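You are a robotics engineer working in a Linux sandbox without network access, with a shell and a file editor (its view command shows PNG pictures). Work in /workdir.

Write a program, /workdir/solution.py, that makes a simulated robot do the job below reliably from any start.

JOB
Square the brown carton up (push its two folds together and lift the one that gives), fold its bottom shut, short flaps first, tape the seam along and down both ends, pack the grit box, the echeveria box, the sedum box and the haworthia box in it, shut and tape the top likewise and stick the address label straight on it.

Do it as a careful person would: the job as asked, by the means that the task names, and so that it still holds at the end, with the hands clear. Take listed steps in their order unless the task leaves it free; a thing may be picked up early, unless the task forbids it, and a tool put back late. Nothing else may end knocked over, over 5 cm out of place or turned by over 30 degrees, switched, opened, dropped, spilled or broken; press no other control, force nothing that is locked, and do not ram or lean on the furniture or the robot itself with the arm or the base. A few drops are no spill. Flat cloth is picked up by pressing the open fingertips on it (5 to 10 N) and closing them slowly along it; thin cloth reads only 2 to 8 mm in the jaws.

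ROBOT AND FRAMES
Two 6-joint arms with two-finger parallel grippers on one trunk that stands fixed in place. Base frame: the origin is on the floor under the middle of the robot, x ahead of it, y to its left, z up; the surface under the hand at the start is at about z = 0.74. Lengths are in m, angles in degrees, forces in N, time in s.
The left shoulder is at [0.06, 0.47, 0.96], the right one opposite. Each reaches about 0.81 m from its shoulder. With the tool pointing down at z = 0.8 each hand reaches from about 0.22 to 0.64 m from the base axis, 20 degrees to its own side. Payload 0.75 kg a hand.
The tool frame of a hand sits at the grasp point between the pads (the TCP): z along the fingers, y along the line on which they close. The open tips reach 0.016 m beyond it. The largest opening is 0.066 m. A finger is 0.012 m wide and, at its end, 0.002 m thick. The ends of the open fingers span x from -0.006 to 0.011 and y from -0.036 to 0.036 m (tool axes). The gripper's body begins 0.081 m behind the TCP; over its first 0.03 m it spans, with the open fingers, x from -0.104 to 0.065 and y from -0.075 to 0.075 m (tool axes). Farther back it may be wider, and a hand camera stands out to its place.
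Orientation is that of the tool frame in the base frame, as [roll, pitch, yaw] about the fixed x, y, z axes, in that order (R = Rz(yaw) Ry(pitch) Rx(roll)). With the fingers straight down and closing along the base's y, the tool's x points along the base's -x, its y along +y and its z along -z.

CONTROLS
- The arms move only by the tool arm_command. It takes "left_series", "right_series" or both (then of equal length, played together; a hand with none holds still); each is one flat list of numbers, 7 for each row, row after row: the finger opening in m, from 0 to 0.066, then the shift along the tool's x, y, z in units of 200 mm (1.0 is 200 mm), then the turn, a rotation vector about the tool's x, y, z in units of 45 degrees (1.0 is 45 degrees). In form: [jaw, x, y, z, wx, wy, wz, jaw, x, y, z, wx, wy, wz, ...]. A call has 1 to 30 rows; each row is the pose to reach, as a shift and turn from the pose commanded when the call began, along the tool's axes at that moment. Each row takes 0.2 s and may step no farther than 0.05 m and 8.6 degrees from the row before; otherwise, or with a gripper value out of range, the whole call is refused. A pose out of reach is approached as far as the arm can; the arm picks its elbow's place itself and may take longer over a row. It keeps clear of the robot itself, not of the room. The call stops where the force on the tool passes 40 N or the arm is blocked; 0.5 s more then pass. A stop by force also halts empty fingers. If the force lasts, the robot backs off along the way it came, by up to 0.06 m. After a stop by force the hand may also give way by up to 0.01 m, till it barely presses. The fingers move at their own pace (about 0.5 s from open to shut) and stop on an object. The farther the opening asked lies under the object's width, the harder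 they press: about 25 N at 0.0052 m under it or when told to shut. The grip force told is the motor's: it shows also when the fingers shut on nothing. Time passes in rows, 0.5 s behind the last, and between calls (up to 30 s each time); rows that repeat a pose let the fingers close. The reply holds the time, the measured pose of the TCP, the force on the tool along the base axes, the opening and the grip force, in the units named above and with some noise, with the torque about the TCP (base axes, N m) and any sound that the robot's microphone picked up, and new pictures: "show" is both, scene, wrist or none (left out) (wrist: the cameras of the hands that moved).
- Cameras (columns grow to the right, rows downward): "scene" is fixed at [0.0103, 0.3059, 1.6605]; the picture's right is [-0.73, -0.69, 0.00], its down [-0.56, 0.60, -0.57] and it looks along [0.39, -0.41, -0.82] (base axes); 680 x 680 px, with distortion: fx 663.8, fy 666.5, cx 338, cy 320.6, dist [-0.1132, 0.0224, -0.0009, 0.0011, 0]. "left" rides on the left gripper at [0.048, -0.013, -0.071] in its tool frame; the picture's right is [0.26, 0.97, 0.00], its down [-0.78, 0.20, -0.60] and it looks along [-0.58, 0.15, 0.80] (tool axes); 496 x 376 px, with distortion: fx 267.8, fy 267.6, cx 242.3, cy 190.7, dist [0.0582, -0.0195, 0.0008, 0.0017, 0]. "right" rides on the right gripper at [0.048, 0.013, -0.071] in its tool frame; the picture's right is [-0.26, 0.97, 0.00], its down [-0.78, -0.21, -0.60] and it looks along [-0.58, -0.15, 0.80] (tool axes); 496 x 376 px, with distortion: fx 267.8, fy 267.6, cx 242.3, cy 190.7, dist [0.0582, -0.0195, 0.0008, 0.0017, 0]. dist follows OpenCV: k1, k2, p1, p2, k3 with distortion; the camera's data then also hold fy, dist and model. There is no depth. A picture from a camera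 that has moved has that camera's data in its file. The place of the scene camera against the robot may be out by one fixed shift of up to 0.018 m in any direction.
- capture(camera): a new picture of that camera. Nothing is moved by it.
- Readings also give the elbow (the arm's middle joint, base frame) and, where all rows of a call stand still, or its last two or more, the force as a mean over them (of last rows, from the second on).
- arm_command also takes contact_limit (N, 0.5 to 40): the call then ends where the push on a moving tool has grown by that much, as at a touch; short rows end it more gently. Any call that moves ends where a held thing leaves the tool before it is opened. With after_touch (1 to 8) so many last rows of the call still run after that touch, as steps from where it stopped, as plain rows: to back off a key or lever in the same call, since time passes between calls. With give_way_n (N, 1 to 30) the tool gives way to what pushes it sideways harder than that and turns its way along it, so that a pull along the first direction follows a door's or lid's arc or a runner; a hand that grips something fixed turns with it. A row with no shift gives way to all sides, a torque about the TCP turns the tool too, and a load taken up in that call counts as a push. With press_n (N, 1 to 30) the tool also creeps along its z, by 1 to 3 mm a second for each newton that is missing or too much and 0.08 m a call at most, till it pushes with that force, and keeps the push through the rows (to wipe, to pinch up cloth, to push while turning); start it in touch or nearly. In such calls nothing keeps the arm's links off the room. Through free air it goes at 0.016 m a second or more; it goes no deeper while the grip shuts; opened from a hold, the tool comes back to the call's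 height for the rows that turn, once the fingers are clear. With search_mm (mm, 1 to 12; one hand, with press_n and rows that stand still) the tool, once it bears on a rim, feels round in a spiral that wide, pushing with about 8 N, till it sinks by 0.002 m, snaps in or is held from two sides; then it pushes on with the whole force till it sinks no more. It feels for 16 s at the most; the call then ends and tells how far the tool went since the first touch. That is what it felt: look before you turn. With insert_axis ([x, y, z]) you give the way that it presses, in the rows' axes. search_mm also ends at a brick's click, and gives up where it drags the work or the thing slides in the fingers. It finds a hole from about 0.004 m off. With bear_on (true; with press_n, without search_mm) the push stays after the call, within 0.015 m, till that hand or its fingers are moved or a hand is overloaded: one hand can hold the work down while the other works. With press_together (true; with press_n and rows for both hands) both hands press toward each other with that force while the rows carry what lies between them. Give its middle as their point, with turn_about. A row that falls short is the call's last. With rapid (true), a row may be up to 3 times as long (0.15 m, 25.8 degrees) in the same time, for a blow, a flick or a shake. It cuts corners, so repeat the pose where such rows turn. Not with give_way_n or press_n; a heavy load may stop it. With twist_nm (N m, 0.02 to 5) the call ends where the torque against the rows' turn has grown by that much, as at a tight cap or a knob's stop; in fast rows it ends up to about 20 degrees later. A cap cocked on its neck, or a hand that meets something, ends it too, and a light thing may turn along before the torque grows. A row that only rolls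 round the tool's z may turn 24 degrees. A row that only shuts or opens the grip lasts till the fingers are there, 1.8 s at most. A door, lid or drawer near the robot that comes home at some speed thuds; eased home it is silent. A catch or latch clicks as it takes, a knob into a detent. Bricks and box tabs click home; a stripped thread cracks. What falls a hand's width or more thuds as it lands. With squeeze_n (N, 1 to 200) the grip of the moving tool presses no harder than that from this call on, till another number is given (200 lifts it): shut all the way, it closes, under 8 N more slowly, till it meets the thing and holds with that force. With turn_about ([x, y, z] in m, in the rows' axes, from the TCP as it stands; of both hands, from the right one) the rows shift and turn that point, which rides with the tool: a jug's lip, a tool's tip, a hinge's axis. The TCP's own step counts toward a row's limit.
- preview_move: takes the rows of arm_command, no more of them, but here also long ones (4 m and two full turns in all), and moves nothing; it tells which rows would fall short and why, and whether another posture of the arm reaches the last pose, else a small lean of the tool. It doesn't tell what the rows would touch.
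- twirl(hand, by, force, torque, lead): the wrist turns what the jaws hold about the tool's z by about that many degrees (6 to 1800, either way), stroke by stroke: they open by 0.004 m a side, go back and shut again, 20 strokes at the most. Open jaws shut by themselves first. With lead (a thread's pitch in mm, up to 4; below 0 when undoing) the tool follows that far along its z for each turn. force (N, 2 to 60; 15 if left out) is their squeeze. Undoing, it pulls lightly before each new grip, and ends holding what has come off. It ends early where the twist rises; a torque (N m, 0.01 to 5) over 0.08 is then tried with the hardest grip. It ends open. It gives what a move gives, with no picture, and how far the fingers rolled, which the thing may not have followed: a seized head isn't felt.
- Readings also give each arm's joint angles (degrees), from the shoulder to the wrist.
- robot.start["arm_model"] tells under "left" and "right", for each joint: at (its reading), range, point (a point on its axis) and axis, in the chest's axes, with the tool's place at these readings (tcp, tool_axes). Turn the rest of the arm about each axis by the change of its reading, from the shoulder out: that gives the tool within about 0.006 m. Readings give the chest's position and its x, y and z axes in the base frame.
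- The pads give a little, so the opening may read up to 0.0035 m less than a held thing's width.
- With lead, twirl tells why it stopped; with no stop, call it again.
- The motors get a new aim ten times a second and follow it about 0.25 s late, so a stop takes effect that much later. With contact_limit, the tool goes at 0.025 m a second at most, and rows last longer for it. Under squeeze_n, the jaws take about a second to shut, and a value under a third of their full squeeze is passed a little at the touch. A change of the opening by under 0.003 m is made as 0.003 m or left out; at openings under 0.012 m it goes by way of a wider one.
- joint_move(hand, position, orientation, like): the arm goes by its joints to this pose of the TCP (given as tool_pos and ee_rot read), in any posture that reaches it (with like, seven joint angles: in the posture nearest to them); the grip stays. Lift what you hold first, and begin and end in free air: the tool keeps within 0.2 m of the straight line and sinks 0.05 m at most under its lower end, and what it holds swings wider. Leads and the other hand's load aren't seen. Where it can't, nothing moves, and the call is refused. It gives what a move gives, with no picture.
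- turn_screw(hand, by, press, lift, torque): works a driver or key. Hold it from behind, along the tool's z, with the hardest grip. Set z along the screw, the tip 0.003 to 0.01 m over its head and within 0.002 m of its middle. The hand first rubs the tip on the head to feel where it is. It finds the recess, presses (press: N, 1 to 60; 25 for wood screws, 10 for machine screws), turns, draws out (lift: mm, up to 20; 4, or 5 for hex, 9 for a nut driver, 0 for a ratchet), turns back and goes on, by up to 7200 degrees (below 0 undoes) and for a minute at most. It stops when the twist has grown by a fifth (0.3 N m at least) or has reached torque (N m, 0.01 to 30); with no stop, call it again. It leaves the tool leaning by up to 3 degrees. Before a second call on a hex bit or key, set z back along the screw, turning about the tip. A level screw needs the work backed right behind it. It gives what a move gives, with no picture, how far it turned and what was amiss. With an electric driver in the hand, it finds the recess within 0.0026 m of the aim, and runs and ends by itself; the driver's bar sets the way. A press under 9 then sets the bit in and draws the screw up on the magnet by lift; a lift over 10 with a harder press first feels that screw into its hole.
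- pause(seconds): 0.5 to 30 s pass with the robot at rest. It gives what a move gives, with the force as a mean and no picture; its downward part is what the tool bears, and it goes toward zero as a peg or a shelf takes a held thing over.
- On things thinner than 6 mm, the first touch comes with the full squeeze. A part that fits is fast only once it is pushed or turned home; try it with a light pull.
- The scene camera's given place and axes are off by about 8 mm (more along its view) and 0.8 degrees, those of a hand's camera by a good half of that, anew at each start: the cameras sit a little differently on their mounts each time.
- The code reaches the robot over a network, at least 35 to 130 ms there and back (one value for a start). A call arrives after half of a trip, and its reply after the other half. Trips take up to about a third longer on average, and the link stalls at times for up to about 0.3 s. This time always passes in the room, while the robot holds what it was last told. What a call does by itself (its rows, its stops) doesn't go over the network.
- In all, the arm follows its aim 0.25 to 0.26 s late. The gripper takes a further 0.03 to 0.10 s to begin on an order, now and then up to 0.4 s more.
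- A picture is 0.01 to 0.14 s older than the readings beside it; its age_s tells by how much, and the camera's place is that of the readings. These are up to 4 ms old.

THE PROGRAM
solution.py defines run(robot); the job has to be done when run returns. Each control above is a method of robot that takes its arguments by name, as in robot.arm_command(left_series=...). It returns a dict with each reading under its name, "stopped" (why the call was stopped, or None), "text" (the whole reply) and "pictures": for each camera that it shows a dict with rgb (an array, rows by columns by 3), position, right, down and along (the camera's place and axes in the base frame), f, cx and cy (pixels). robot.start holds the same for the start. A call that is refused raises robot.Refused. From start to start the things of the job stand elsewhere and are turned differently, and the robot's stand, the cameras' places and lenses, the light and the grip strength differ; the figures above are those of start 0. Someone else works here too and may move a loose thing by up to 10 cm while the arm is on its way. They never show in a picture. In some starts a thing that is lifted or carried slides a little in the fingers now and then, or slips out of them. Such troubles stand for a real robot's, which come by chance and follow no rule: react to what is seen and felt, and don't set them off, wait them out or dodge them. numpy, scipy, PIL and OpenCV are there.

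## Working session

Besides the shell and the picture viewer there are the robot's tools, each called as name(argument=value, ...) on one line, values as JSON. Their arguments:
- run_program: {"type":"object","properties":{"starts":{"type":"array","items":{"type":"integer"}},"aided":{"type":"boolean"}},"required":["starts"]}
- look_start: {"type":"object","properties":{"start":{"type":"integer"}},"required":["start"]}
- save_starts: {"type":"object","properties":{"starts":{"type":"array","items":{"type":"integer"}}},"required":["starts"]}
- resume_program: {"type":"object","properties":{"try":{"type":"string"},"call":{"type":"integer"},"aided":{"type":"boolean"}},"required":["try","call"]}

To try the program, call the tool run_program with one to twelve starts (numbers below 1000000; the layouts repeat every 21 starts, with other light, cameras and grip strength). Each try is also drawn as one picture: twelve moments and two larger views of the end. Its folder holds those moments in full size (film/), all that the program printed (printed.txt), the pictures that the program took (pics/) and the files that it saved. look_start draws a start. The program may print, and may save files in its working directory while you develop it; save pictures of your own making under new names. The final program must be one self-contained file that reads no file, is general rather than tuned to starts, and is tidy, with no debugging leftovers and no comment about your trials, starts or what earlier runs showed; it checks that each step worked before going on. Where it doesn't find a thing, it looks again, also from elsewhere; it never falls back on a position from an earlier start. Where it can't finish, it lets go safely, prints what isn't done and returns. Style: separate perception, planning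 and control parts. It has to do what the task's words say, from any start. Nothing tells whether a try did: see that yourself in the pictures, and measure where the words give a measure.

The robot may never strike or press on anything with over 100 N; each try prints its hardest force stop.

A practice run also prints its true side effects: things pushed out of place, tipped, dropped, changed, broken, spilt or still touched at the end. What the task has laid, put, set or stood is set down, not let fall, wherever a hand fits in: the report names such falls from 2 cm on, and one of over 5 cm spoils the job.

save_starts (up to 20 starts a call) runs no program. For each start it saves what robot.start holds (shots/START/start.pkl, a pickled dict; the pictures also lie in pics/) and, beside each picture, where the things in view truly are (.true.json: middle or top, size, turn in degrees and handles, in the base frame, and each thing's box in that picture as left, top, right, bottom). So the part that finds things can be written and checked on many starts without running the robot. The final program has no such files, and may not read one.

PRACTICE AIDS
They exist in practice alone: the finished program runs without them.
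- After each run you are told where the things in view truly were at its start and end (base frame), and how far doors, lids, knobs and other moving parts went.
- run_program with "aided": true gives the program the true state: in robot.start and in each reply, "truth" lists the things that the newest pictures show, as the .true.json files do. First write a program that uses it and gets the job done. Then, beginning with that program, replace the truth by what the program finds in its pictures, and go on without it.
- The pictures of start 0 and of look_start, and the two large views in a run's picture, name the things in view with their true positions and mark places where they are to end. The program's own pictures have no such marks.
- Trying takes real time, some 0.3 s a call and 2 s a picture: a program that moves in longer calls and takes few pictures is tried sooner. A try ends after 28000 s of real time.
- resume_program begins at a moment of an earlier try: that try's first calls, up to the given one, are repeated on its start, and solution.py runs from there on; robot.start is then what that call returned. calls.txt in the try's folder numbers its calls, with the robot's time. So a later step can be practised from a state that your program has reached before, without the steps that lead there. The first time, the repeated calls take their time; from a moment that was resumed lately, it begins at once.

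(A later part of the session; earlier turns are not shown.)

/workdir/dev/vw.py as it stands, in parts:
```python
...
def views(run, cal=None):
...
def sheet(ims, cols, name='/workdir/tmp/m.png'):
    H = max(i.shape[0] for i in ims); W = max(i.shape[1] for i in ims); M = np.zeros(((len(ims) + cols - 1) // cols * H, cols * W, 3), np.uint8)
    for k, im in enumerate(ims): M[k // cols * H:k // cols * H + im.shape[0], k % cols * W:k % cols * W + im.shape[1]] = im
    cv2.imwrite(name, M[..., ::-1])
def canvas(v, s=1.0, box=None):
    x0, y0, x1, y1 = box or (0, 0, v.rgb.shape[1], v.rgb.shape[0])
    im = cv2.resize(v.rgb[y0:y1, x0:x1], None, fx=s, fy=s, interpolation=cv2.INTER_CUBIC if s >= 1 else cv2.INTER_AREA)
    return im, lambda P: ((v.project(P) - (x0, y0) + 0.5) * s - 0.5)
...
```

```bash
cd /workdir; cat src/5_job.py
```

```text
# ----------------------------------------------------------------------------
# The job
# ----------------------------------------------------------------------------

class Job:
    def __init__(self, robot):
        self.calibration = Calibration()
        self.arms = Arms(robot, self.calibration)
        self.things = {}
        self.carton = None

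    def blocks(self, *without):
        plates = self.carton.plates() if self.carton and "carton" not in without else []
        return [BOARD] + plates + [b for name, b in self.things.items() if name not in without]

    @property
    def rim(self):
        return self.carton.rim

    def reach(self, hand, way, *without):
        """Bring the hand to the start of the way, in the posture that follows it best."""
        q, comfort = best_posture(hand, way)
        if comfort < -9:
            raise Failure(f"the {hand} arm cannot follow its way from {np.round(way[0].p, 2)}")
        if way[0].jaw is not None and way[0].jaw != self.arms.goal(hand).jaw:
            self.arms.grip(hand, way[0].jaw, rows=1)
        self.arms.travel(hand, q, self.blocks(*without))

    def park(self, *hands):
        for hand in hands or HANDS:
            self.arms.travel(hand, PARKED[hand], self.blocks())

    def look_from(self, hand, *viewpoint_arguments):
        self.reach(hand, [viewpoint(*viewpoint_arguments)])
        return self.arms.view(hand)

    def survey(self):
        arms = self.arms
        self.things = {"all": Block(vec(0.5, 0, 0.78), np.eye(3), vec(0.6, 1.6, 0.08))}
        self.park()
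        views = [arms.view("scene")]
        for hand in HANDS:
            for q in SURVEY[hand]:
                arms.travel(hand, vec(*q), self.blocks())
                views.append(arms.view(hand))
            self.park(hand)
        self.calibration.solve(views)
        for hand in HANDS:
            arms.rest_here(hand)
        views += [self.look_from("right", vec(0.46, -0.55, TABLE), -10, 65, 0.33),
                  self.look_from("right", vec(0.46, -0.22, TABLE), 20, 60, 0.36),
                  self.look_from("left", vec(0.47, 0.16, TABLE), -25, 65, 0.36)]
        self.things = self.find_things(views)

    def square(self):
        arms, flat = self.arms, self.flat
        stop = fold_stop(flat)
        beside = fold_pusher(flat, 0.278, 0.001, 0, down=4)
        angles = (6, 10, 15, 20, 25, 32, 40, 48, 55, 60, 70, 78, 84, 90)
        lift = [fold_lifter(flat, angle) for angle in angles]
        over = [fold_lifter(flat, angle)[0] for angle in range(100, 141, 8)]
        ways = {"left": [stop.shifted(0.08 * UP), stop.shifted(0.012 * UP)],
                "right": [beside.shifted(0.08 * UP),
                          beside.shifted(0.012 * UP)]}
        self.reach("left", ways["left"])
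        self.reach("right", ways["right"] + [goal for goal, _ in lift] + over)
        arms.move(**ways, speed=0.08)
        arms.move(left=stop, right=beside, speed=0.02); self.note("down")
        arms.move(left=[fold_stop(flat, f) for f in (0, 8, 14)], speed=0.015,
                  right=[fold_pusher(flat, 0.258, 0.001, 0, down=3),
                         fold_pusher(flat, 0.255, 0.002, 8), fold_pusher(flat, 0.254, 0.005, 14)]); self.note("pushed")
        for part in (lift[:3], lift[3:7], lift[7:11], lift[11:]):
            arms.move(left=[fold_stop(flat, f) for _, f in part], right=[g for g, _ in part], speed=0.025); self.note("lift")
        arms.move(left=[stop.shifted(-0.01 * flat.R[:, 0] + 0.01 * UP),
                        stop.shifted(-0.1 * flat.R[:, 0] + 0.12 * UP)], speed=0.1)
        self.park("left")
        arms.move(right=over, speed=0.03); self.note("over")
        arms.pause(12)
        back = over[-2::-1] + [fold_lifter(flat, 85)[0].shifted(0.01 * UP)]
        arms.move(right=back + [back[-1].shifted(0.04 * flat.R[:, 0] + 0.05 * UP)], speed=0.04); self.note("free")
        self.see_lying()

    def stand(self):
        arms = self.arms
        enter, carry, leave = standing_ways(self.things["carton"], WORK_PLACE)
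        self.park("left")
        self.reach("right", enter + carry + leave)
        arms.move(right=enter[1:], speed=0.08)
        arms.grip("right", 0.0); self.note("pinched")
        arms.move(right=carry[:-1], speed=0.08, spin=25); self.note("turned")
        arms.move(right=carry[-1], speed=0.03)
        arms.grip("right", 0.03)
        arms.move(right=leave, speed=0.1); self.note("free")
        self.see_standing()

    def fold_short_flaps(self, most):
        arms = self.arms
        ways = {hand: short_flap_way(self.rim, hand, most) for hand in HANDS}
        for hand in HANDS:
            self.reach(hand, ways[hand])
        arms.move(**{hand: ways[hand][1] for hand in HANDS})
        arms.move(**{hand: ways[hand][2:-3] for hand in HANDS}, speed=0.06); self.note("in")
        arms.pause(10)
        arms.move(**{hand: ways[hand][-3:] for hand in HANDS}, speed=0.06); self.note("free")
        self.carton.flaps[[RIGHT, LEFT]] = 75

    def fold_long_flaps(self):
        arms, rim, flaps = self.arms, self.rim, self.carton.flaps
        wedge, near = wedge_way(rim), near_flap_way(rim, flaps[NEAR])
        enter = [flap_pinch(rim, flaps[FAR], 0.05, back) for back in (0.07, 0)]
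        fold = [flap_pinch(rim, angle, 0.0) for angle in np.linspace(flaps[FAR], 39, 5)]
        further = [flap_pinch(rim, angle, 0.0) for angle in (52, 65)]
        self.reach("left", enter + fold + further)
        self.reach("right", wedge)
        arms.move(left=enter, speed=0.06)
        arms.move(right=wedge, speed=0.06); self.note("wedged")
        arms.grip("left", 0.0); print(arms.opening("left"))
        arms.move(left=fold, speed=0.04, spin=20); self.note("far folded")
        arms.move(right=wedge[::-1], speed=0.08)
        arms.move(left=further, speed=0.04, spin=20); self.note("wedge out")
        flaps[FAR] = 65
        self.reach("right", near)
        arms.move(right=near[1])
        arms.move(right=near[2:-5], left=[against(further[-1], g) for g in near[2:-5]], speed=0.05); self.note("near half")
        arms.move(right=near[-5:-1], left=[against(further[-1], g) for g in near[-5:-1]], speed=0.05); self.note("near folded")
        arms.move(left=flap_pinch(rim, 42, 0.0), spin=20)
        arms.grip("left", 0.02)
        arms.move(left=flap_pinch(rim, 42, 0.02, 0.07), speed=0.06); self.note("left out")
        flaps[[FAR, NEAR]] = 40, 90
        press = seam_press_way(rim)
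        self.reach("left", press + steady_way(rim))
        arms.move(left=press, speed=0.08); self.note("pressed")
        arms.move(right=near[-1]); self.note("free")
        flaps[:] = 90

    def take_gun(self):
        arms, gun = self.arms, self.things["gun"]
        grip = gun_grip(gun)
        self.reach("right", [grip.shifted(0.09 * UP), grip, grip.shifted(0.15 * UP)])
        arms.move(right=grip, speed=0.08)
        arms.grip("right", 0.0, rows=5)
        R = aim(0, 49.5, 180).T
        self.held_gun = Block(R @ (ROLLER - vec(-0.046, -0.015, 0)), R, np.zeros(3))
        arms.load["right"] = Load(3.8, R @ vec(0.076, 0.017, 0), self.held_gun.centre)
        arms.move(right=grip.shifted(0.06 * UP, jaw=0.0), speed=0.03)
        arms.move(right=arms.easiest("right", gun_turns(gun)), speed=0.1)
        self.see_held_gun()

    def roll(self, *stations, speed=0.04):
        self.arms.move(right=gun_way(self.held_gun, self.rim, *stations), speed=speed, spin=20)
        self.note_gun(stations[-1])

    def tape_first(self):
        wall, top = 0.1255, 0.0145
        self.roll((0.2, 0.03, 0), (0.16, -0.05, -45), speed=0.12)
        self.roll((0.16, -0.05, -45), (wall, -0.05, -45), (wall, -0.05, -45, -7))
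        self.roll((wall, -0.05, -45, -7), (wall, -0.04, -45, -7, 3), (wall, 0.03, -20, -7, 2), (0.105, 0.036, -5, 0, 1))
        self.roll((0.105, 0.036, -5, 0, 1), (0.09, 0.036, 10), (0.09, top, 15), (0.09, top, 15, 0, -7))
        self.roll((0.09, top, 15, 0, -7), (0.085, top, 15, -3, -7), (0.02, top, 5, -3, -7), (0.02, top, 5, 0, -7))

    def tape_second(self):
        arms = self.arms
        wall, top = 0.1255, 0.0145
        press, steady = seam_press_way(self.rim), steady_way(self.rim)
        arms.move(left=[press[-1].shifted(0.02 * UP), press[-1].shifted(self.rim.way(-0.02, 0.06, 0.03), jaw=0.0)] + steady, speed=0.08); self.note("steady")
        self.roll((0.02, top, 5, -3, -7), (-0.095, top, 45, -3, -7))
        self.roll((-0.095, top, 45, -3, -7), (-0.138, top, 56, -3, -6))
        self.roll((-0.138, top, 56, -3, -6), (-0.138, -0.002, 58), (-wall, -0.002, 58, 9))
        self.roll((-wall, -0.002, 58, 9), (-wall, -0.01, 58, 9, -3), (-wall, -0.046, 58, 9, -3), (-wall, -0.046, 58, 9))
        self.roll((-wall, -0.046, 58, 9), (-wall, -0.044, 42, 6), (-wall - 0.003, -0.042, 32, 6))
        self.roll((-wall - 0.003, -0.042, 32, 6), (-0.155, -0.04, 30), (-0.165, 0.05, 30), (-0.15, 0.11, 30), speed=0.08)

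    def put_gun_back(self):
        arms, gun = self.arms, self.things["gun"]
        self.roll((-0.15, 0.11, 30), (-0.05, 0.09, 10), (0.2, 0.06, 0), speed=0.12)
        arms.move(left=steady_way(self.rim)[::-1], speed=0.08)
        grip = replace(gun_grip(gun), jaw=0.0)
        arms.move(right=arms.easiest("right", [way[::-1] + [grip.shifted(0.02 * UP)] for way in gun_turns(gun)]), speed=0.12)
        arms.move(right=grip, speed=0.02); self.note("gun down")
        arms.load["right"] = Load()
        arms.grip("right", 0.045)
        arms.shift("right", 0.09 * UP, speed=0.08); self.note("gun free")

    def turn_over(self):
        arms, rim = self.arms, self.rim
        ways = turning_ways(rim, WORK_PLACE)
        for hand in HANDS:
            self.reach(hand, [goal for way in ways.values() for goal in way[hand]])
        for name, way in ways.items():
            arms.move(**way, speed=0.025 if name in ("clamp", "down") else 0.07, spin=30); self.note(name)
        self.see_standing(0.1)

    def spread_flaps(self):
        arms = self.arms
        ways = {hand: spreading_way(self.rim, hand) for hand in HANDS}
        for hand in HANDS:
            self.reach(hand, ways[hand])
        arms.move(**{hand: ways[hand][1] for hand in HANDS}, speed=0.08); self.note("inside")
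        arms.lead(6, **{hand: ways[hand][2:-2] for hand in HANDS}); self.note("out")
        arms.pause(5)
        arms.move(**{hand: ways[hand][-2:] for hand in HANDS}, speed=0.06); self.note("free")
        self.carton.flaps[[FAR, NEAR]] = -25, -40

    def take_box(self, hand, name, grasp):
        """Lift the box; False if it was not where it had been, or did not stay in the fingers."""
        arms, planned = self.arms, self.things[name]
        self.make_way(hand)
        self.reach(hand, grasp.way(planned))
        box = self.see_box(name, hand)
        if norm(box.centre - planned.centre) > 0.015 or abs(wrap(box.yaw - planned.yaw)) > 12:
            return False
        way = grasp.way(box)
        arms.move(**{hand: way}, speed=0.08); self.note("at box", hand)
        if arms.grip(hand, 0.0, BOX_SQUEEZE, 6) > box.size[1] - 0.008:
            held = grasp.held(box.size)
            arms.load[hand] = Load(1.2, held.centre, outline=held.lattice())
            arms.move(**{hand: replace(way[0], jaw=0.0)}, speed=0.08); self.note("lifted %.4f" % arms.opening(hand), hand)
            if self.holds(hand, box.size[1]):
                return True
        self.let_go(hand, way[0])
        return False

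    def holds(self, hand, width):
        return width - 0.006 < self.arms.opening(hand) < OPEN - 0.004

    def let_go(self, hand, *way, jaw=OPEN):
        self.arms.grip(hand, jaw)
        self.arms.load[hand] = Load()
        self.arms.move(**{hand: [replace(goal, jaw=jaw) for goal in way]}, speed=0.1)

    def make_way(self, hand):
        """Draw the other arm back."""
        if np.abs(self.arms.state[OTHER[hand]].q - PARKED[OTHER[hand]]).max() > 5:
            self.park(OTHER[hand])

    def put_box(self, hand, name, way, jaw):
        """Set the held box down at the way's end; False if it was lost before."""
        arms, way = self.arms, [replace(goal, jaw=0.0) for goal in way]
        self.reach(hand, way, name)
        arms.move(**{hand: way[:-1]}, speed=0.1)
        arms.move(**{hand: way[-1].shifted(-0.002 * UP)}, speed=0.05); self.note("down", hand)
        held = self.holds(hand, self.things[name].size[1])
        self.let_go(hand, *way[-2::-1], jaw=jaw); self.note("free", hand)
        return held

    def transfer(self, name, spots):
        """Take a box to the best of the rated spots; False if no hand can."""
        plan = best_transfer(self.things[name], spots, Room(self.blocks(name)))
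        if plan is not None:
            hand, grasp, place = plan; print("   transfer", name, hand, grasp, place.centre, round(place.yaw))
            if (self.take_box(hand, name, grasp)
                    and self.put_box(hand, name, grasp.settled().way(place), OPEN)):
                self.things[name] = place
        return plan is not None

    def pack_box(self, slot, name):
        for _ in range(6):
            box, room = self.things[name], Room(self.blocks(name))
            grasps = rated_grasps("right", box, PACKING_GRASPS, room)
            if grasps:
                grasp = grasps[0][1]; print("   pack", name, grasps[0])
                way = packing_way(self.rim, slot, grasp.held(box.size))
                if (self.take_box("right", name, grasp)
                        and self.put_box("right", name, way, box.size[1] + 0.008)):
                    del self.things[name]
                    return
            elif not (self.transfer(name, handover_spots(box.size, self.table, room))
                      or self.transfer(name, spare_spots(box, self.table, room))):
                break
        raise Failure(f"the {name} box could not be packed")

    def pack(self):
        for slot, name in enumerate(BOX_SIZES):
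            self.pack_box(slot, name)

    def stick_label(self):
        arms, rim = self.arms, self.rim
        room = Room(self.blocks("label", "carton"))
        ways = max((label_ways(self.things["label"], rim, roll) for roll in (-90, 90)),
                   key=lambda ways: merit("left", sum(ways.values(), []), room))
        self.reach("left", sum(ways.values(), []), "label")
        self.look_from("right", self.things["label"].centre, 70, 35, 0.3); self.arms.view("left")
        arms.move(left=ways["enter"], speed=0.06); self.peek()
        print(arms.grip("left", 0.0, rows=5)); self.peek()
        for g in ways["peel"]:
            arms.move(left=g, speed=0.04); self.peek()
        self.look_from("right", rim.at(0, LABEL_SIDE, 0.02), 60, 25, 0.3)
        arms.move(left=ways["bring"], speed=0.08); self.peek()
        for g in ways["lay"]:
            arms.move(left=g, speed=0.03); self.peek()
        self.reach("right", [label_press(rim, 0.03, 0.03, rise=0.06), label_press(rim, -0.045, 0.03)])
        arms.move(right=[label_press(rim, 0.03, 0.03, rise=0.01), label_press(rim, 0.03, 0.03)], speed=0.05); self.peek()
        for g in ways["leave"]:
            arms.move(left=g, speed=0.03); self.peek()
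        arms.move(right=label_press(rim, -0.043, 0.03), speed=0.04); self.peek()
        arms.move(right=label_press(rim, -0.043, 0.03, rise=0.06), speed=0.06); self.peek()
```

```bash
cd /workdir; cat dev/cheat.py dev/harness.py dev/dry.py dev/vw.py dev/lay.py dev/st.py dev/chk.py; cat tmp/e.py; ls runs | tail -20; du -sh runs; df -h . | tail -1
```

```text
def _tb(k):
    t = DEV.truth[k]; return Block(vec(*t['centre']), rz(t['yaw']), vec(*t['size']))
def _find_things(self, views):
    T = {k: _tb(k + ' box') for k in BOX_SIZES if k + ' box' in DEV.truth}
    for k, n in (('gun', 'red tape gun'), ('feeder', 'label feeder'), ('label', 'address label')):
        if n in DEV.truth: T[k] = _tb(n)
    f = _tb('brown carton'); self.flat = Block(vec(*f.centre[:2], TABLE), f.R, np.zeros(3))
    T['carton'] = Block(self.flat.at(0.075, 0, 0.004), f.R, vec(0.37, 0.246, 0.008)); return T
def _see_lying(self):
    self.things['carton'] = Block(self.flat.at(-0.01, 0, 0.075), self.flat.R @ rx(90), vec(0.26, 0.157, 0.246))
    p = self.things['carton'].centre
    self.look_from('right', p, 50, 35, 0.36); self.look_from('left', p, -50, 35, 0.38); self.note('lying')
    c, K = tube(); yaw = heading(K[:, 0])
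    if not DEV.dry: self.things['carton'] = Block(c, rz(yaw) @ rx(90), vec(0.225, 0.156, 0.246))
def _see_standing(self, top=HEIGHT + FLAP):
    self.things.pop('carton', None); self.carton = Carton(Block(WORK_PLACE.at(0, 0, top), WORK_PLACE.R, np.zeros(3)), depth=top)
    p = WORK_PLACE.at(0, 0, top - 0.03)
    self.look_from('right', p, 75, 35, 0.33); self.look_from('left', p, -65, 35, 0.35); self.note('standing')
    self.true_rim(top)
def _true_rim(self, top):
    c, K = tube(); yaw = -48 + wrap(heading(K[:, 0]) + 48, 180)
    if DEV.dry: c, yaw = WORK_PLACE.centre, -48
    self.carton.rim = Block(vec(c[0], c[1], TABLE + top), rz(yaw), np.zeros(3))
Job.true_rim = _true_rim
Job.find_things, Job.see_lying, Job.see_standing = _find_things, _see_lying, _see_standing

def true_gun(a):
    g = DEV.truth['red tape gun']; P = a.pose('right'); c, h = ((vec(*x) - P.p) @ P.R for x in (g['centre'], g['handles'][0]))
    u = unit(c - h); z = unit(np.cross(u, vec(0, -1, 0))); T = np.column_stack([u, np.cross(z, u), z]) @ rz(-10.3)
    return Block(c + T @ ROLLER, T, np.zeros(3)), g['n'] == DEV.n
def _see_held_gun(self):
    self.arms.view('right'); b, fresh = true_gun(self.arms); print('   held gun', self.held_gun.centre.round(3), 'true', b.centre.round(3), fresh, 'turn', turn_of(self.held_gun.R.T @ b.R).round(1))
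    if fresh and not DEV.dry: self.held_gun = b
def _note_gun(self, st):
    a = self.arms; a.view('scene')
    if DEV.dry: return
    b, fresh = true_gun(a); P = a.pose('right'); c, K = tube(); u = (P.R @ b.R)[:, 0] @ self.rim.R
    loc = lambda b: np.round((P.p + P.R @ b.centre - self.rim.centre) @ self.rim.R * 1000).astype(int)
    print(DEV.n, 'aim', np.round(vec(*st[:2]) * 1000), st[2], 'fk', loc(self.held_gun), 'true' if fresh else 'old', loc(b), 'k %.0f' % math.degrees(math.atan2(u[0], -u[2])), 'F', np.round(a.force('right') @ self.rim.R).astype(int), 'w %.4f' % a.opening('right'), 'carton', np.round((c - self.rim.centre) @ self.rim.R * 1000).astype(int), '%.0f' % wrap(heading(K[:, 0]) - self.rim.yaw, 180), flaps(DEV.mem.get('which', 'bottom')))
Job.see_held_gun, Job.note_gun = _see_held_gun, _note_gun

def _see_box(self, name, hand):
    self.arms.view(hand); old = self.things[name]
    if DEV.dry: return old
    b = _tb(name + ' box'); b.R = rz(old.yaw + wrap(b.yaw - old.yaw, 180)); print('   box', name, 'off', ((b.centre - old.centre) * 1000).round(), round(wrap(b.yaw - old.yaw)), DEV.truth[name + ' box']['n'] == DEV.n)
    self.things[name] = b; return b
Job.see_box = _see_box
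def _peek(self):
    a = self.arms; a.view('right'); a.view('scene')
    if DEV.dry: return
    t = DEV.truth['address label']; P = a.pose('left')
    print(DEV.n, 'label rim', ((vec(*t['centre']) - self.rim.centre) @ self.rim.R * 1000).round(), 'tool', ((vec(*t['centre']) - P.tip) @ P.R * 1000).round(), 'yaw', round(t['yaw'] - self.rim.yaw), 'tilt', t['tilt'], t['n'] == DEV.n, 'w %.4f' % a.opening('left'), 'eL', (a.lag('left') * 1000).round(), 'eR', (a.lag('right') * 1000).round())
Job.peek = _peek
import pickle as _pk, types as _ty, time as _time
np.set_printoptions(precision=4, suppress=True, linewidth=170)
_G = globals()
class _P(_pk.Pickler):
    def persistent_id(s, o):
        if o is DEV.robot: return 'robot'
        if isinstance(o, type) and _G.get(o.__name__) is o and o.__module__ == Goal.__module__: return 'cls:' + o.__name__
class _U(_pk.Unpickler):
    def persistent_load(s, k): return DEV.robot if k == 'robot' else _G[k[4:]]
DEV = _ty.SimpleNamespace(robot=None, n=0, truth={}, root=None, mem={}, views=[], stage='', dry=False)
def dev_save():
    if DEV.dry: return
    with open('st_%d.pkl' % DEV.n, 'wb') as f: _P(f).dump((DEV.root, DEV.truth, DEV.mem))
def dev_load(robot, run, n):
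    import glob
    DEV.robot = robot; DEV.n = n
    DEV.root, DEV.truth, DEV.mem = _U(open(glob.glob('/workdir/runs/%s*/st_%d.pkl' % (run, n))[0], 'rb')).load()
    for st in DEV.root.arms.state.values():
        for g in (st.goal, st.sent): g.__dict__.setdefault('twist', np.zeros(3))
    a = DEV.root.arms; a.load = {h: l if isinstance(l, Load) else Load(*(l or ())) for h, l in a.load.items()}
    j = DEV.root
    if 'carton' not in j.__dict__:
        j.carton = None
        if 'rim' in j.__dict__:
            rim = j.__dict__.pop('rim'); j.carton = Carton(rim, depth=rim.centre[2] - TABLE); j.things.pop('carton', None)
    j.__dict__.setdefault('table', Block(vec(0.65, -0.2, 0.24), np.eye(3), vec(0.8, 1.3, 1)))
    return DEV.root
def dev_new(robot):
    DEV.robot = robot; dev_note(robot.start); j = DEV.root = Job(robot)
    for k in ('pictures', 'truth'): j.arms.reading.pop(k, None)
    return j
def dev_note(r):
    for t in r.get('truth') or []: DEV.truth[t['name'].replace('brown carton ', '')] = dict(t, n=DEV.n)
_call, _view = Arms.call, Arms.view
def _dev_call(self, name, **kw):
    if DEV.root is not None: dev_save()
    try: r = _call(self, name, **kw)
    except Exception as e: print('   REFUSED', name, str(e)[:200]); raise
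    DEV.n += 1; dev_note(r); self.reading.pop('pictures', None); self.reading.pop('truth', None)
    odd = {k: x for k, x in r.items() if k not in ('text', 'truth', 'pictures', 'time', 'taken') and x is not None and not k.startswith(('left_', 'right_', 'chest', 'left joints', 'right joints', 'stops so', 'stopped in'))}
    if odd: print('   call', DEV.n, str(odd)[:130])
    return r
def _dev_view(self, name, picture=None):
    v = _view(self, name, picture)
    DEV.views.append(dict(n=DEV.n, stage=DEV.stage, name=name, told=v.told, K=v.K, dist=v.dist, read={h: self.read_joints(h) for h in HANDS}, jaw={h: self.opening(h) for h in HANDS}, truth=dict(DEV.truth), sum=int(v.rgb.astype(np.int64).sum())))
    return v
Arms.call, Arms.view = _dev_call, _dev_view
def tube():
    t = DEV.truth; L, R_ = vec(*t['left wall']['centre']), vec(*t['right wall']['centre'])
    X = unit(R_ - L); Z = -vec(*t['left wall']['axis']); Z = unit(Z - X * (Z @ X))
    return (L + R_) / 2, np.column_stack([X, np.cross(Z, X), Z])
def flaps(which=''):
    return ' '.join('%s=%d%s' % (''.join(w[0] for w in k.split()), round(t['now']), '' if DEV.n - t.get('n', 0) < 1 else '?') for k, t in sorted(DEV.truth.items()) if 'now' in t and (which in k or k == 'left wall'))
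def tell(a, tag='', hands=HANDS, which=''):
    if DEV.dry: return
    c, K = tube()
    print(DEV.n, tag, *['%s e%s F%s' % (h[0].upper(), np.round((a.pose(h).p - a.goal(h).p) * 1000).astype(int), np.round(a.force(h)).astype(int)) for h in hands], np.round(c, 3), 'yaw %.0f Z%s' % (heading(K[:, 0]), np.round(K[:, 2], 2)), flaps(which))
def _note(self, tag, cam='scene'):
    self.arms.view('scene'); tell(self.arms, tag, HANDS if cam == 'scene' else [cam], which=DEV.mem.get('which', 'bottom'))
    if cam != 'scene' and not DEV.dry: print('      ', *['%s %s %d %d' % (k[:4], np.round((vec(*t['centre']) - self.rim.centre) @ self.rim.R * 1000).astype(int), wrap(t['yaw'] - self.rim.yaw, 180), t['tilt']) for k, t in DEV.truth.items() if k.endswith(' box') and t['n'] == DEV.n and self.carton and norm(vec(*t['centre']) - self.arms.pose(cam).p) < 0.25])
Job.note = _note
def stage(j, name, *args):
    DEV.stage = name; print('== %s at call %d, t=%.0f' % (name, DEV.n, j.arms.reading['time'])); return getattr(j, name)(*args)
def run(robot):
    t = _time.time()
    try: trial(robot)
    finally:
        if DEV.root is not None:
            dev_save(); print('end at call', DEV.n, 'real %.0f s' % (_time.time() - t))
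            if not DEV.dry: _pk.dump((DEV.root.calibration.x, DEV.views), open('views.pkl', 'wb'))
"""run solution.py against an ideal mock robot (catches errors and reach failures)"""
import sys; sys.path.insert(0, '/workdir/dev')
import runpy, os, sys, pickle, numpy as np, io, contextlib
from scipy.spatial.transform import Rotation
os.makedirs('/tmp/dry', exist_ok=True); os.chdir('/tmp/dry')
G = runpy.run_path('/workdir/solution.py'); G = G['run'].__globals__
START = pickle.load(open('/workdir/shots/13/start.pkl', 'rb'))
class Mock:
    class Refused(Exception): pass
    start = START; width = 0.0
    def arms(s):
        r = G['DEV'].root; return getattr(r, 'arms', r)
    def out(s, h, p, R, jaw, near):
        q = G['inverse_near'](h, p, R, near)
        if q is None: print('   MOCK: out of reach', h, p); q = near
        return {h + '_tool_pos': list(p), h + '_ee_rot': list(Rotation.from_matrix(R).as_euler('xyz', True)), h + '_joint angles': list(np.insert(q, 2, 0)), h + '_grip_width': jaw or s.width}
    def arm_command(s, **k):
        r = {'stopped': None}; a = s.arms()
        if 'squeeze_n' in k: s.width = 0.0465 if k['squeeze_n'] < 100 else 0.0
        for h in ('left', 'right'):
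            if h + '_series' in k:
                rows = np.reshape(k[h + '_series'], (-1, 7)); st = a.state[h].sent; q = a.read_joints(h); assert len(rows) <= 30
                for row in rows:
                    p, R = st.p + st.R @ row[1:4] * 0.2, st.R @ G['turned'](row[4:] * 45); o = s.out(h, p, R, row[0], q); q = np.delete(o[h + '_joint angles'], 2)
                r.update(o)
        s.check(r)
        return r
    def check(s, r):
        a = s.arms(); q = {h: np.delete(r.get(h + '_joint angles', a.reading[h + '_joint angles']), 2) + a.calibration.offsets(h) for h in ('left', 'right')}
        L, R = (G['body_spheres'](h, q[h], a.state[h].sent.jaw) for h in q); g = (G['cdist'](L[0], R[0]) - L[1][:, None] - R[1]).min()
        if g < 0.03: print('   MOCK: arms %.0f mm apart after call' % (g * 1000), G['DEV'].n + 1)
    def joint_move(s, hand, position, orientation, like):
        return dict(s.out(hand, np.array(position), Rotation.from_euler('xyz', orientation, True).as_matrix(), s.arms().opening(hand), np.delete(like, 2)), stopped=None)
    def capture(s, camera): return {'pictures': START['pictures'], 'stopped': None}
    def pause(s, seconds): return {'stopped': None}
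G['DEV'].dry = True; G['Calibration'].solve = lambda *a: None
from plan_view import truth; START['truth'] = list(truth(13).values())
G['run'](Mock()); print('dry run ok, calls up to', G['DEV'].n)
"""load the views of a run: V = views('042') -> list of View with .meta, calibrated"""
from st import *
import glob, pickle
def views(run, cal=None):
    d = glob.glob('/workdir/runs/%s*' % run)[0]; x, M = pickle.load(open(d + '/views.pkl', 'rb'))
    F = sorted(glob.glob(d + '/pics/*.png'), key=lambda f: int(f.split('/')[-1].split('_')[0])); ims = {}
    for f in F:
        im = cv2.imread(f)[..., ::-1].copy(); ims.setdefault(int(im.astype(np.int64).sum()), (im, f))
    C = Calibration(); C.x = x if cal is None else cal; out = []
    for m in M:
        if m['sum'] not in ims: continue
        K = m['K']; pic = dict(rgb=ims[m['sum']][0], position=m['told'][0], right=m['told'][1][0], down=m['told'][1][1], along=m['told'][1][2], f=K[0, 0], fy=K[1, 1], cx=K[0, 2], cy=K[1, 2], dist=m['dist'])
        v = View(m['name'], pic, None if m['name'] == 'scene' else m['read'][m['name']]); C.place(v)
        v.meta = m; v.file = ims[m['sum']][1]; v.q = {h: m['read'][h] + C.offsets(h) for h in HANDS}; hide_robot(v, v.q, m['jaw']); out.append(v)
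    return out
def sheet(ims, cols, name='/workdir/tmp/m.png'):
    H = max(i.shape[0] for i in ims); W = max(i.shape[1] for i in ims); M = np.zeros(((len(ims) + cols - 1) // cols * H, cols * W, 3), np.uint8)
    for k, im in enumerate(ims): M[k // cols * H:k // cols * H + im.shape[0], k % cols * W:k % cols * W + im.shape[1]] = im
    cv2.imwrite(name, M[..., ::-1])
def canvas(v, s=1.0, box=None):
    x0, y0, x1, y1 = box or (0, 0, v.rgb.shape[1], v.rgb.shape[0])
    im = cv2.resize(v.rgb[y0:y1, x0:x1], None, fx=s, fy=s, interpolation=cv2.INTER_CUBIC if s >= 1 else cv2.INTER_AREA)
    return im, lambda P: ((v.project(P) - (x0, y0) + 0.5) * s - 0.5)
def dots(im, px, col, r=1):
    for p in np.reshape(px, (-1, 2)):
        if np.abs(p).max() < 5000: cv2.circle(im, (int(p[0] * 8), int(p[1] * 8)), int(r * 8), col, -1, cv2.LINE_AA, 3)
from st import *
from plan_view import truth
def layout(n):
    T=truth(n); B=lambda t: Block(vec(*t['centre']),rz(t['yaw']),vec(*t['size']))
    th={k:B(T[k+' box']) for k in BOX_SIZES if k+' box' in T}
    for k,m in (('gun','red tape gun'),('feeder','label feeder'),('label','address label')):
        if m in T: th[k]=B(T[m])
    flat=Block(vec(*T['brown carton']['centre'][:2],TABLE),rz(T['brown carton']['yaw']),np.zeros(3)) if 'brown carton' in T else None
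    return th,flat
"""offline: load a saved state.  from st import *; j = load('036', 124)"""
import sys, pickle, types; sys.path.insert(0, '/workdir/dev')
import build as _b
exec(compile(_b.source() + open('/workdir/dev/harness.py').read() + open('/workdir/dev/cheat.py').read(), 'all_src', 'exec'))
def load(run, n): DEV.dry = True; return dev_load(types.SimpleNamespace(), run, n)
"""dense clearance checks for designed ways"""
from st import *
import st as _st
def dense(jaw):
    F=[]
    for s in (-1,1):
        e=finger_points(jaw,s,np.linspace(0,0.095,25)).reshape(-1,4,3); F.append(np.linspace(e[:,:,None],e[:,None],6).reshape(-1,3))
    F=np.unique(np.vstack(F).round(4),axis=0)
    B=np.vstack([grid_points(np.linspace(-.035,.015,11),np.linspace(-.075,.075,31),np.linspace(-.081,-.115,8)),
       grid_points(np.linspace(.015,.066,8),np.linspace(-.024,.024,7),np.linspace(-.078,-.1,5)),
       np.linspace(HOUSING[:,None],HOUSING[None],6).reshape(-1,3), grid_points(np.linspace(-.035,.03,7),np.linspace(-.04,.04,9),np.linspace(-.115,-.2,9))])
    return F,B
def flap_block(rim,side,angle):
    # side: 0 right,1 far,2 left,3 near ; angle>0 inward
    R=rim.R@rz(90*side); half=(LENGTH,WIDTH)[side%2]/2; span=(WIDTH,LENGTH)[side%2]
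    F=R@ry(-angle)
    return Block(rim.centre+R@vec(half,0,0)+F@vec(0,0,FLAP/2),F,vec(CARD,span,FLAP))
def wall_blocks(rim):
    return [flap_block(Block(rim.centre,rim.R,0),s,180) for s in range(4)]
def gaps(goal,blocks,jaw=None):
    F,B=dense(goal.jaw if jaw is None else jaw); out=[]
    for P in (F,B):
        W=goal.p+P@goal.R.T; out.append([int(round(b.distance(W).min()*1000)) for b in blocks]+[int((W[:,2].min()-TABLE)*1000)])
    return out
def pair(ways):
    paths={h:max((follow(h,densified(ways[h]),inverse(h,ways[h][0].p,ways[h][0].R,f)) for f in (0,1)),key=lambda p:min(ease(p),20)) for h in ways}
    out={h:'ease %.0f room %.0f'%(ease(p),1000*min(Room([]).gap(*body_spheres(h,q,ways[h][0].jaw)) for q in p)) if p is not None else None for h,p in paths.items()}
    if len(ways)==2 and all(out.values()):
        g=[]
        for a,b in zip(*ways.values()):
            S=[body_spheres(h,inverse(h,x.p,x.R),x.jaw) for h,x in zip(ways,(a,b))]; g.append(int(1000*(cdist(S[0][0],S[1][0])-S[0][1][:,None]-S[1][1]).min()))
        out['apart']=min(g)
    return out
def trial(robot):
    j = dev_load(robot, '049', 464); j.carton.rim = Block(vec(.415, -.140, .84), rz(-46), np.zeros(3))
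    stage(j, 'fold_short_flaps', 126)
    stage(j, 'fold_long_flaps'); j.true_rim(.1)
    stage(j, 'take_gun'); stage(j, 'tape_first'); stage(j, 'tape_second'); stage(j, 'put_gun_back')
    j.park(); j.note('parked'); j.true_rim(.1)
    stage(j, 'stick_label')
    j.park(); j.note('parked')
031_start13
032_start13
033_start13
034_start13
035_start13
036_start13
037_start13
038_start13
039_start13
040_start13
041_start13
042_start13
043_start13
044_start13
045_start13
046_start13
047_start13
048_start13
049_start13
050_start13
529M	runs
/dev/vda        252G  2.0G   80G   3% /
```

```bash
cd /workdir; cat > tmp/a.py <<'E'
from vw import *
ims=[cv2.imread('/workdir/shots/%d/pics/000_scene.png'%n)[...,::-1][100:620,60:660] for n in (0,3,5,8,13,19)]
sheet(ims,3)
E
ls shots/0 shots/0/pics; ./py tmp/a.py; cat shots/13/pics/000_scene.true.json | head -c 2500
```

```text
shots/0:
pics
start.pkl

shots/0/pics:
000_left.json
000_left.png
000_left.true.json
000_right.json
000_right.png
000_right.true.json
000_scene.json
000_scene.png
000_scene.true.json
{"time_s": 0.0, "things": [{"name": "brown carton", "centre": [0.43, -0.155, 0.742], "size": [0.22, 0.096, 0.004], "yaw": -90.0, "tilt": 0, "foot_top_z": [0.74, 0.743]}, {"name": "grit box", "centre": [0.615, -0.047, 0.756], "size": [0.075, 0.045, 0.032], "yaw": 151.0, "tilt": 0, "foot_top_z": [0.74, 0.772], "box": [393, 281, 443, 322]}, {"name": "brown carton inside", "top": [0.388, -0.155, 0.818], "size": [0.208, 0.138], "yaw": -90.0}, {"name": "echeveria box", "centre": [0.28, 0.183, 0.76], "size": [0.085, 0.05, 0.04], "yaw": 100.0, "tilt": 0, "foot_top_z": [0.74, 0.78], "box": [199, 211, 237, 258]}, {"name": "sedum box", "centre": [0.469, 0.041, 0.76], "size": [0.085, 0.05, 0.04], "yaw": 115.0, "tilt": 0, "foot_top_z": [0.74, 0.78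], "box": [302, 247, 352, 301]}, {"name": "haworthia box", "centre": [0.427, 0.211, 0.76], "size": [0.085, 0.05, 0.04], "yaw": -160.0, "tilt": 0, "foot_top_z": [0.74, 0.78], "box": [265, 192, 317, 237]}, {"name": "address label", "centre": [0.578, 0.07, 0.815], "size": [0.07, 0.1, 0.0], "yaw": -90.0, "tilt": 0, "foot_top_z": [0.814, 0.816], "box": [353, 216, 416, 250]}, {"name": "brown carton left bottom flap", "centre": [0.348, -0.12, 0.748], "handles": [[0.318, -0.144, 0.749]], "moves": "turns", "axis": [0.0, -1.0, 0.03], "pivot": [0.386, -0.12, 0.748], "now": 0.0, "shut_open": [90.0, 0.0], "box": [243, 323, 299, 401]}, {"name": "brown carton front bottom flap", "centre": [0.344, -0.155, 0.742], "handles": [[0.314, -0.119, 0.742]], "moves": "turns", "axis": [0.0, 1.0, 0.0], "pivot": [0.382, -0.155, 0.742], "now": 0.0, "shut_open": [90.0, 0.0], "box": [241, 331, 296, 404]}, {"name": "brown carton left wall", "centre": [0.43, -0.12, 0.748], "moves": "turns", "axis": [-1.0, 0.0, 0.0], "pivot": [0.43, -0.195, 0.749], "now": 2.0, "shut_open": [90.0, 0.0], "box": [286, 314, 356, 394]}, {"name": "brown carton left top flap", "centre": [0.512, -0.12, 0.748], "handles": [[0.542, -0.12, 0.748]], "moves": "turns", "axis": [0.0, 1.0, -0.03], "pivot": [0.474, -0.12, 0.748], "now": 0.0, "shut_open": [90.0, 0.0], "box": [339, 309, 403, 384]}, {"name": "brown carton back bottom flap", "centre": [0.344, -0.305, 0.751], "handles": [[0.314, -0.341, 0.751]], "moves": "turns", "axis": [0.0, -1.0, 0.0], "pivot": [0.382, -0.305, 0.751], "now": 0.0, "shut_open": [90.0, 0.0], "box": [248, 396, 319, 542]}, {"name": "brown carton front top flap", "centre": [0.516, -0.155, 0.742], "handles": [[0.546, -0.155, 0.742]], "moves": "turns", "axis": [0.0, -1.
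```

View /workdir/tmp/m.png

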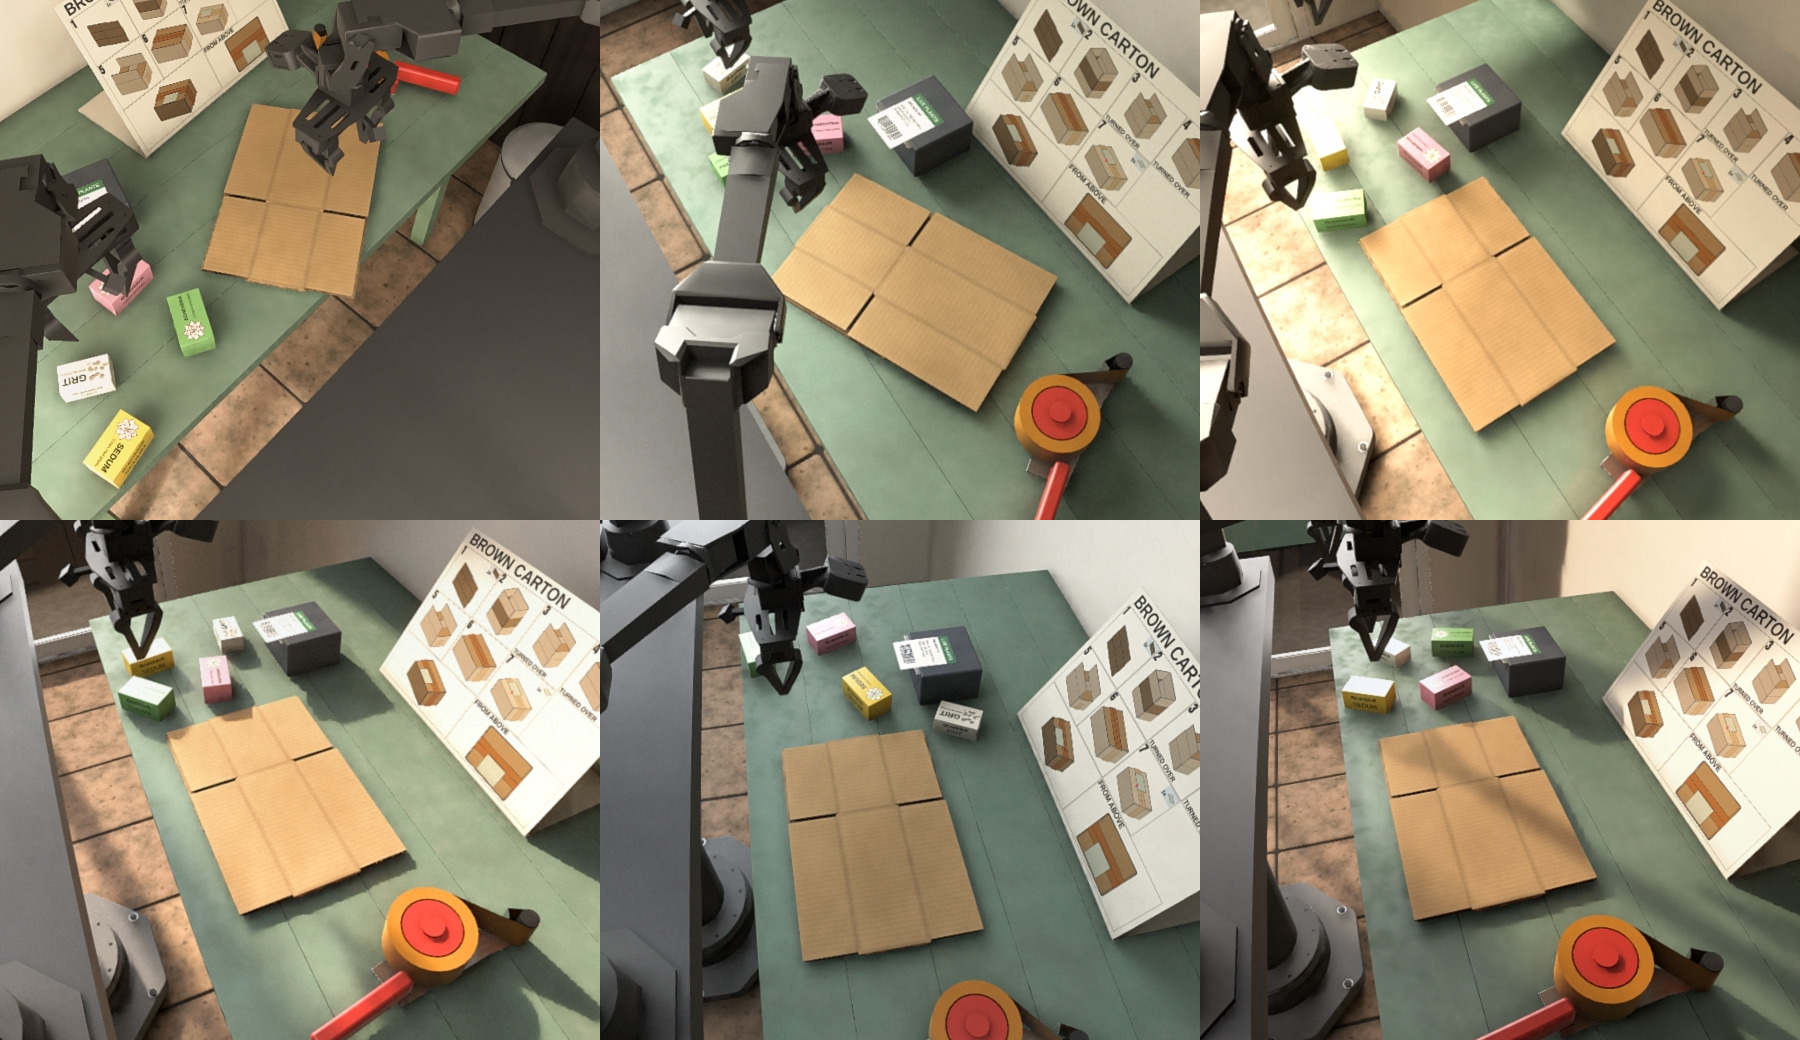

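```bash
cd /workdir; cat > tmp/a.py <<'E'
from vw import *
V=views('036'); print(len(V)); 
ims=[]
for i,v in enumerate(V[:24]):
    im,_=canvas(v,0.62 if v.name!='scene' else .34); cv2.putText(im,'%d %s'%(i,v.name),(3,14),0,.5,(255,0,0),1); ims.append(im)
sheet(ims,6)
E
./py tmp/a.py; head -20 runs/036*/printed.txt; sed -n '1,8p;80,92p' runs/036*/calls.txt | cut -c1-150
```

```text
33
== survey at call 0, t=0
[[ 0.95  -0.114 -0.102 -1.436 -0.974 -3.841]
 [-0.004  0.001  0.006 -0.17  -0.119  0.029]
 [ 0.864 -0.2   -0.078 -3.788  1.293  0.887]
 [ 0.    -0.    -0.001 -0.139  0.216  0.005]
 [-0.009  0.009 -0.002 -0.246 -0.237 -0.203]] 286
== square at call 88, t=97
97 down L e[-2 -1  4] F[-5  4 19] R e[-3 -1  0] F[ 0 -1 14] [ 0.43  -0.23   0.746] yaw -90 Z[1. 0. 0.] bbf=0 fbf=0 lbf=0 lw=2 rbf=0
99 pushed L e[ 3 -1  6] F[-6 23 18] R e[-1 -4 -2] F[ -1 -25  -1] [ 0.432 -0.224  0.747] yaw -91 Z[ 1.   -0.01 -0.01] bbf=0 fbf=0 lbf=0 lw=2 rbf=0
101 lift L e[ 6 -1  6] F[ 0 17 14] R e[3 3 4] F[ -1 -21   2] [ 0.434 -0.223  0.757] yaw -92 Z[ 1.   -0.03 -0.  ] bbf=0 fbf=0 lbf=0 lw=18 rbf=0
103 lift L e[4 0 3] F[ 1  4 14] R e[1 4 2] F[ 0 -5 -1] [ 0.434 -0.202  0.792] yaw -91 Z[ 1.   -0.01  0.  ] bbf=0 fbf=0 lbf=0 lw=40 rbf=0
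105 lift L e[4 2 2] F[ 1  2 12] R e[ 3 -7  7] F[ -7 -10  10] [ 0.435 -0.176  0.811] yaw -90 Z[1. 0. 0.] bbf=0 fbf=0 lbf=0 lw=64 rbf=0
107 lift L e[3 2 1] F[ 0  5 12] R e[ 6 -4 20] F[-10 -11  23] [ 0.435 -0.151  0.818] yaw -89 Z[ 1.    0.01 -0.  ] bbf=0 fbf=0 lbf=0 lw=84 rbf=0
113 over L e[-1  0  0] F[3 0 1] R e[0 1 8] F[ -8 -11   8] [ 0.436 -0.068  0.805] yaw -100 Z[ 0.99 -0.17 -0.  ] bbf=0 fbf=1 lbf=0? lw=135 rbf=0
116 free L e[-2  0  0] F[2 0 0] R e[-3  9 -1] F[ 2  1 -2] [ 0.428 -0.116  0.819] yaw -101 Z[ 0.98 -0.18  0.  ] bbf=0 fbf=1 lbf=0? lw=92 rbf=0
124 lying L e[-2 -1  0] F[-3  6 -1] R e[1 0 0] F[3 1 0] [ 0.428 -0.116  0.819] yaw -101 Z[ 0.98 -0.18  0.  ] bbf=0 fbf=1 lbf=0 lw=92 rbf=0
== stand at call 124, t=162
   REFUSED joint_move it found no way there; nothing moved
end at call 129 real 170 s
Traceback (most recent call last):
1 1.2 s joint_move
2 2.3 s joint_move
3 3.5 s joint_move
4 4.6 s joint_move
5 5.8 s joint_move
6 6.9 s joint_move
7 6.9 s capture
8 8.2 s joint_move
80 88.5 s joint_move
81 89.8 s joint_move
82 93.1 s joint_move
83 93.2 s capture
84 94.8 s joint_move
85 94.9 s capture
86 96.1 s joint_move
87 97.3 s joint_move
88 97.4 s capture
89 98.8 s arm_command
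90 100.1 s joint_move
91 101.4 s joint_move
92 102.8 s arm_command
```

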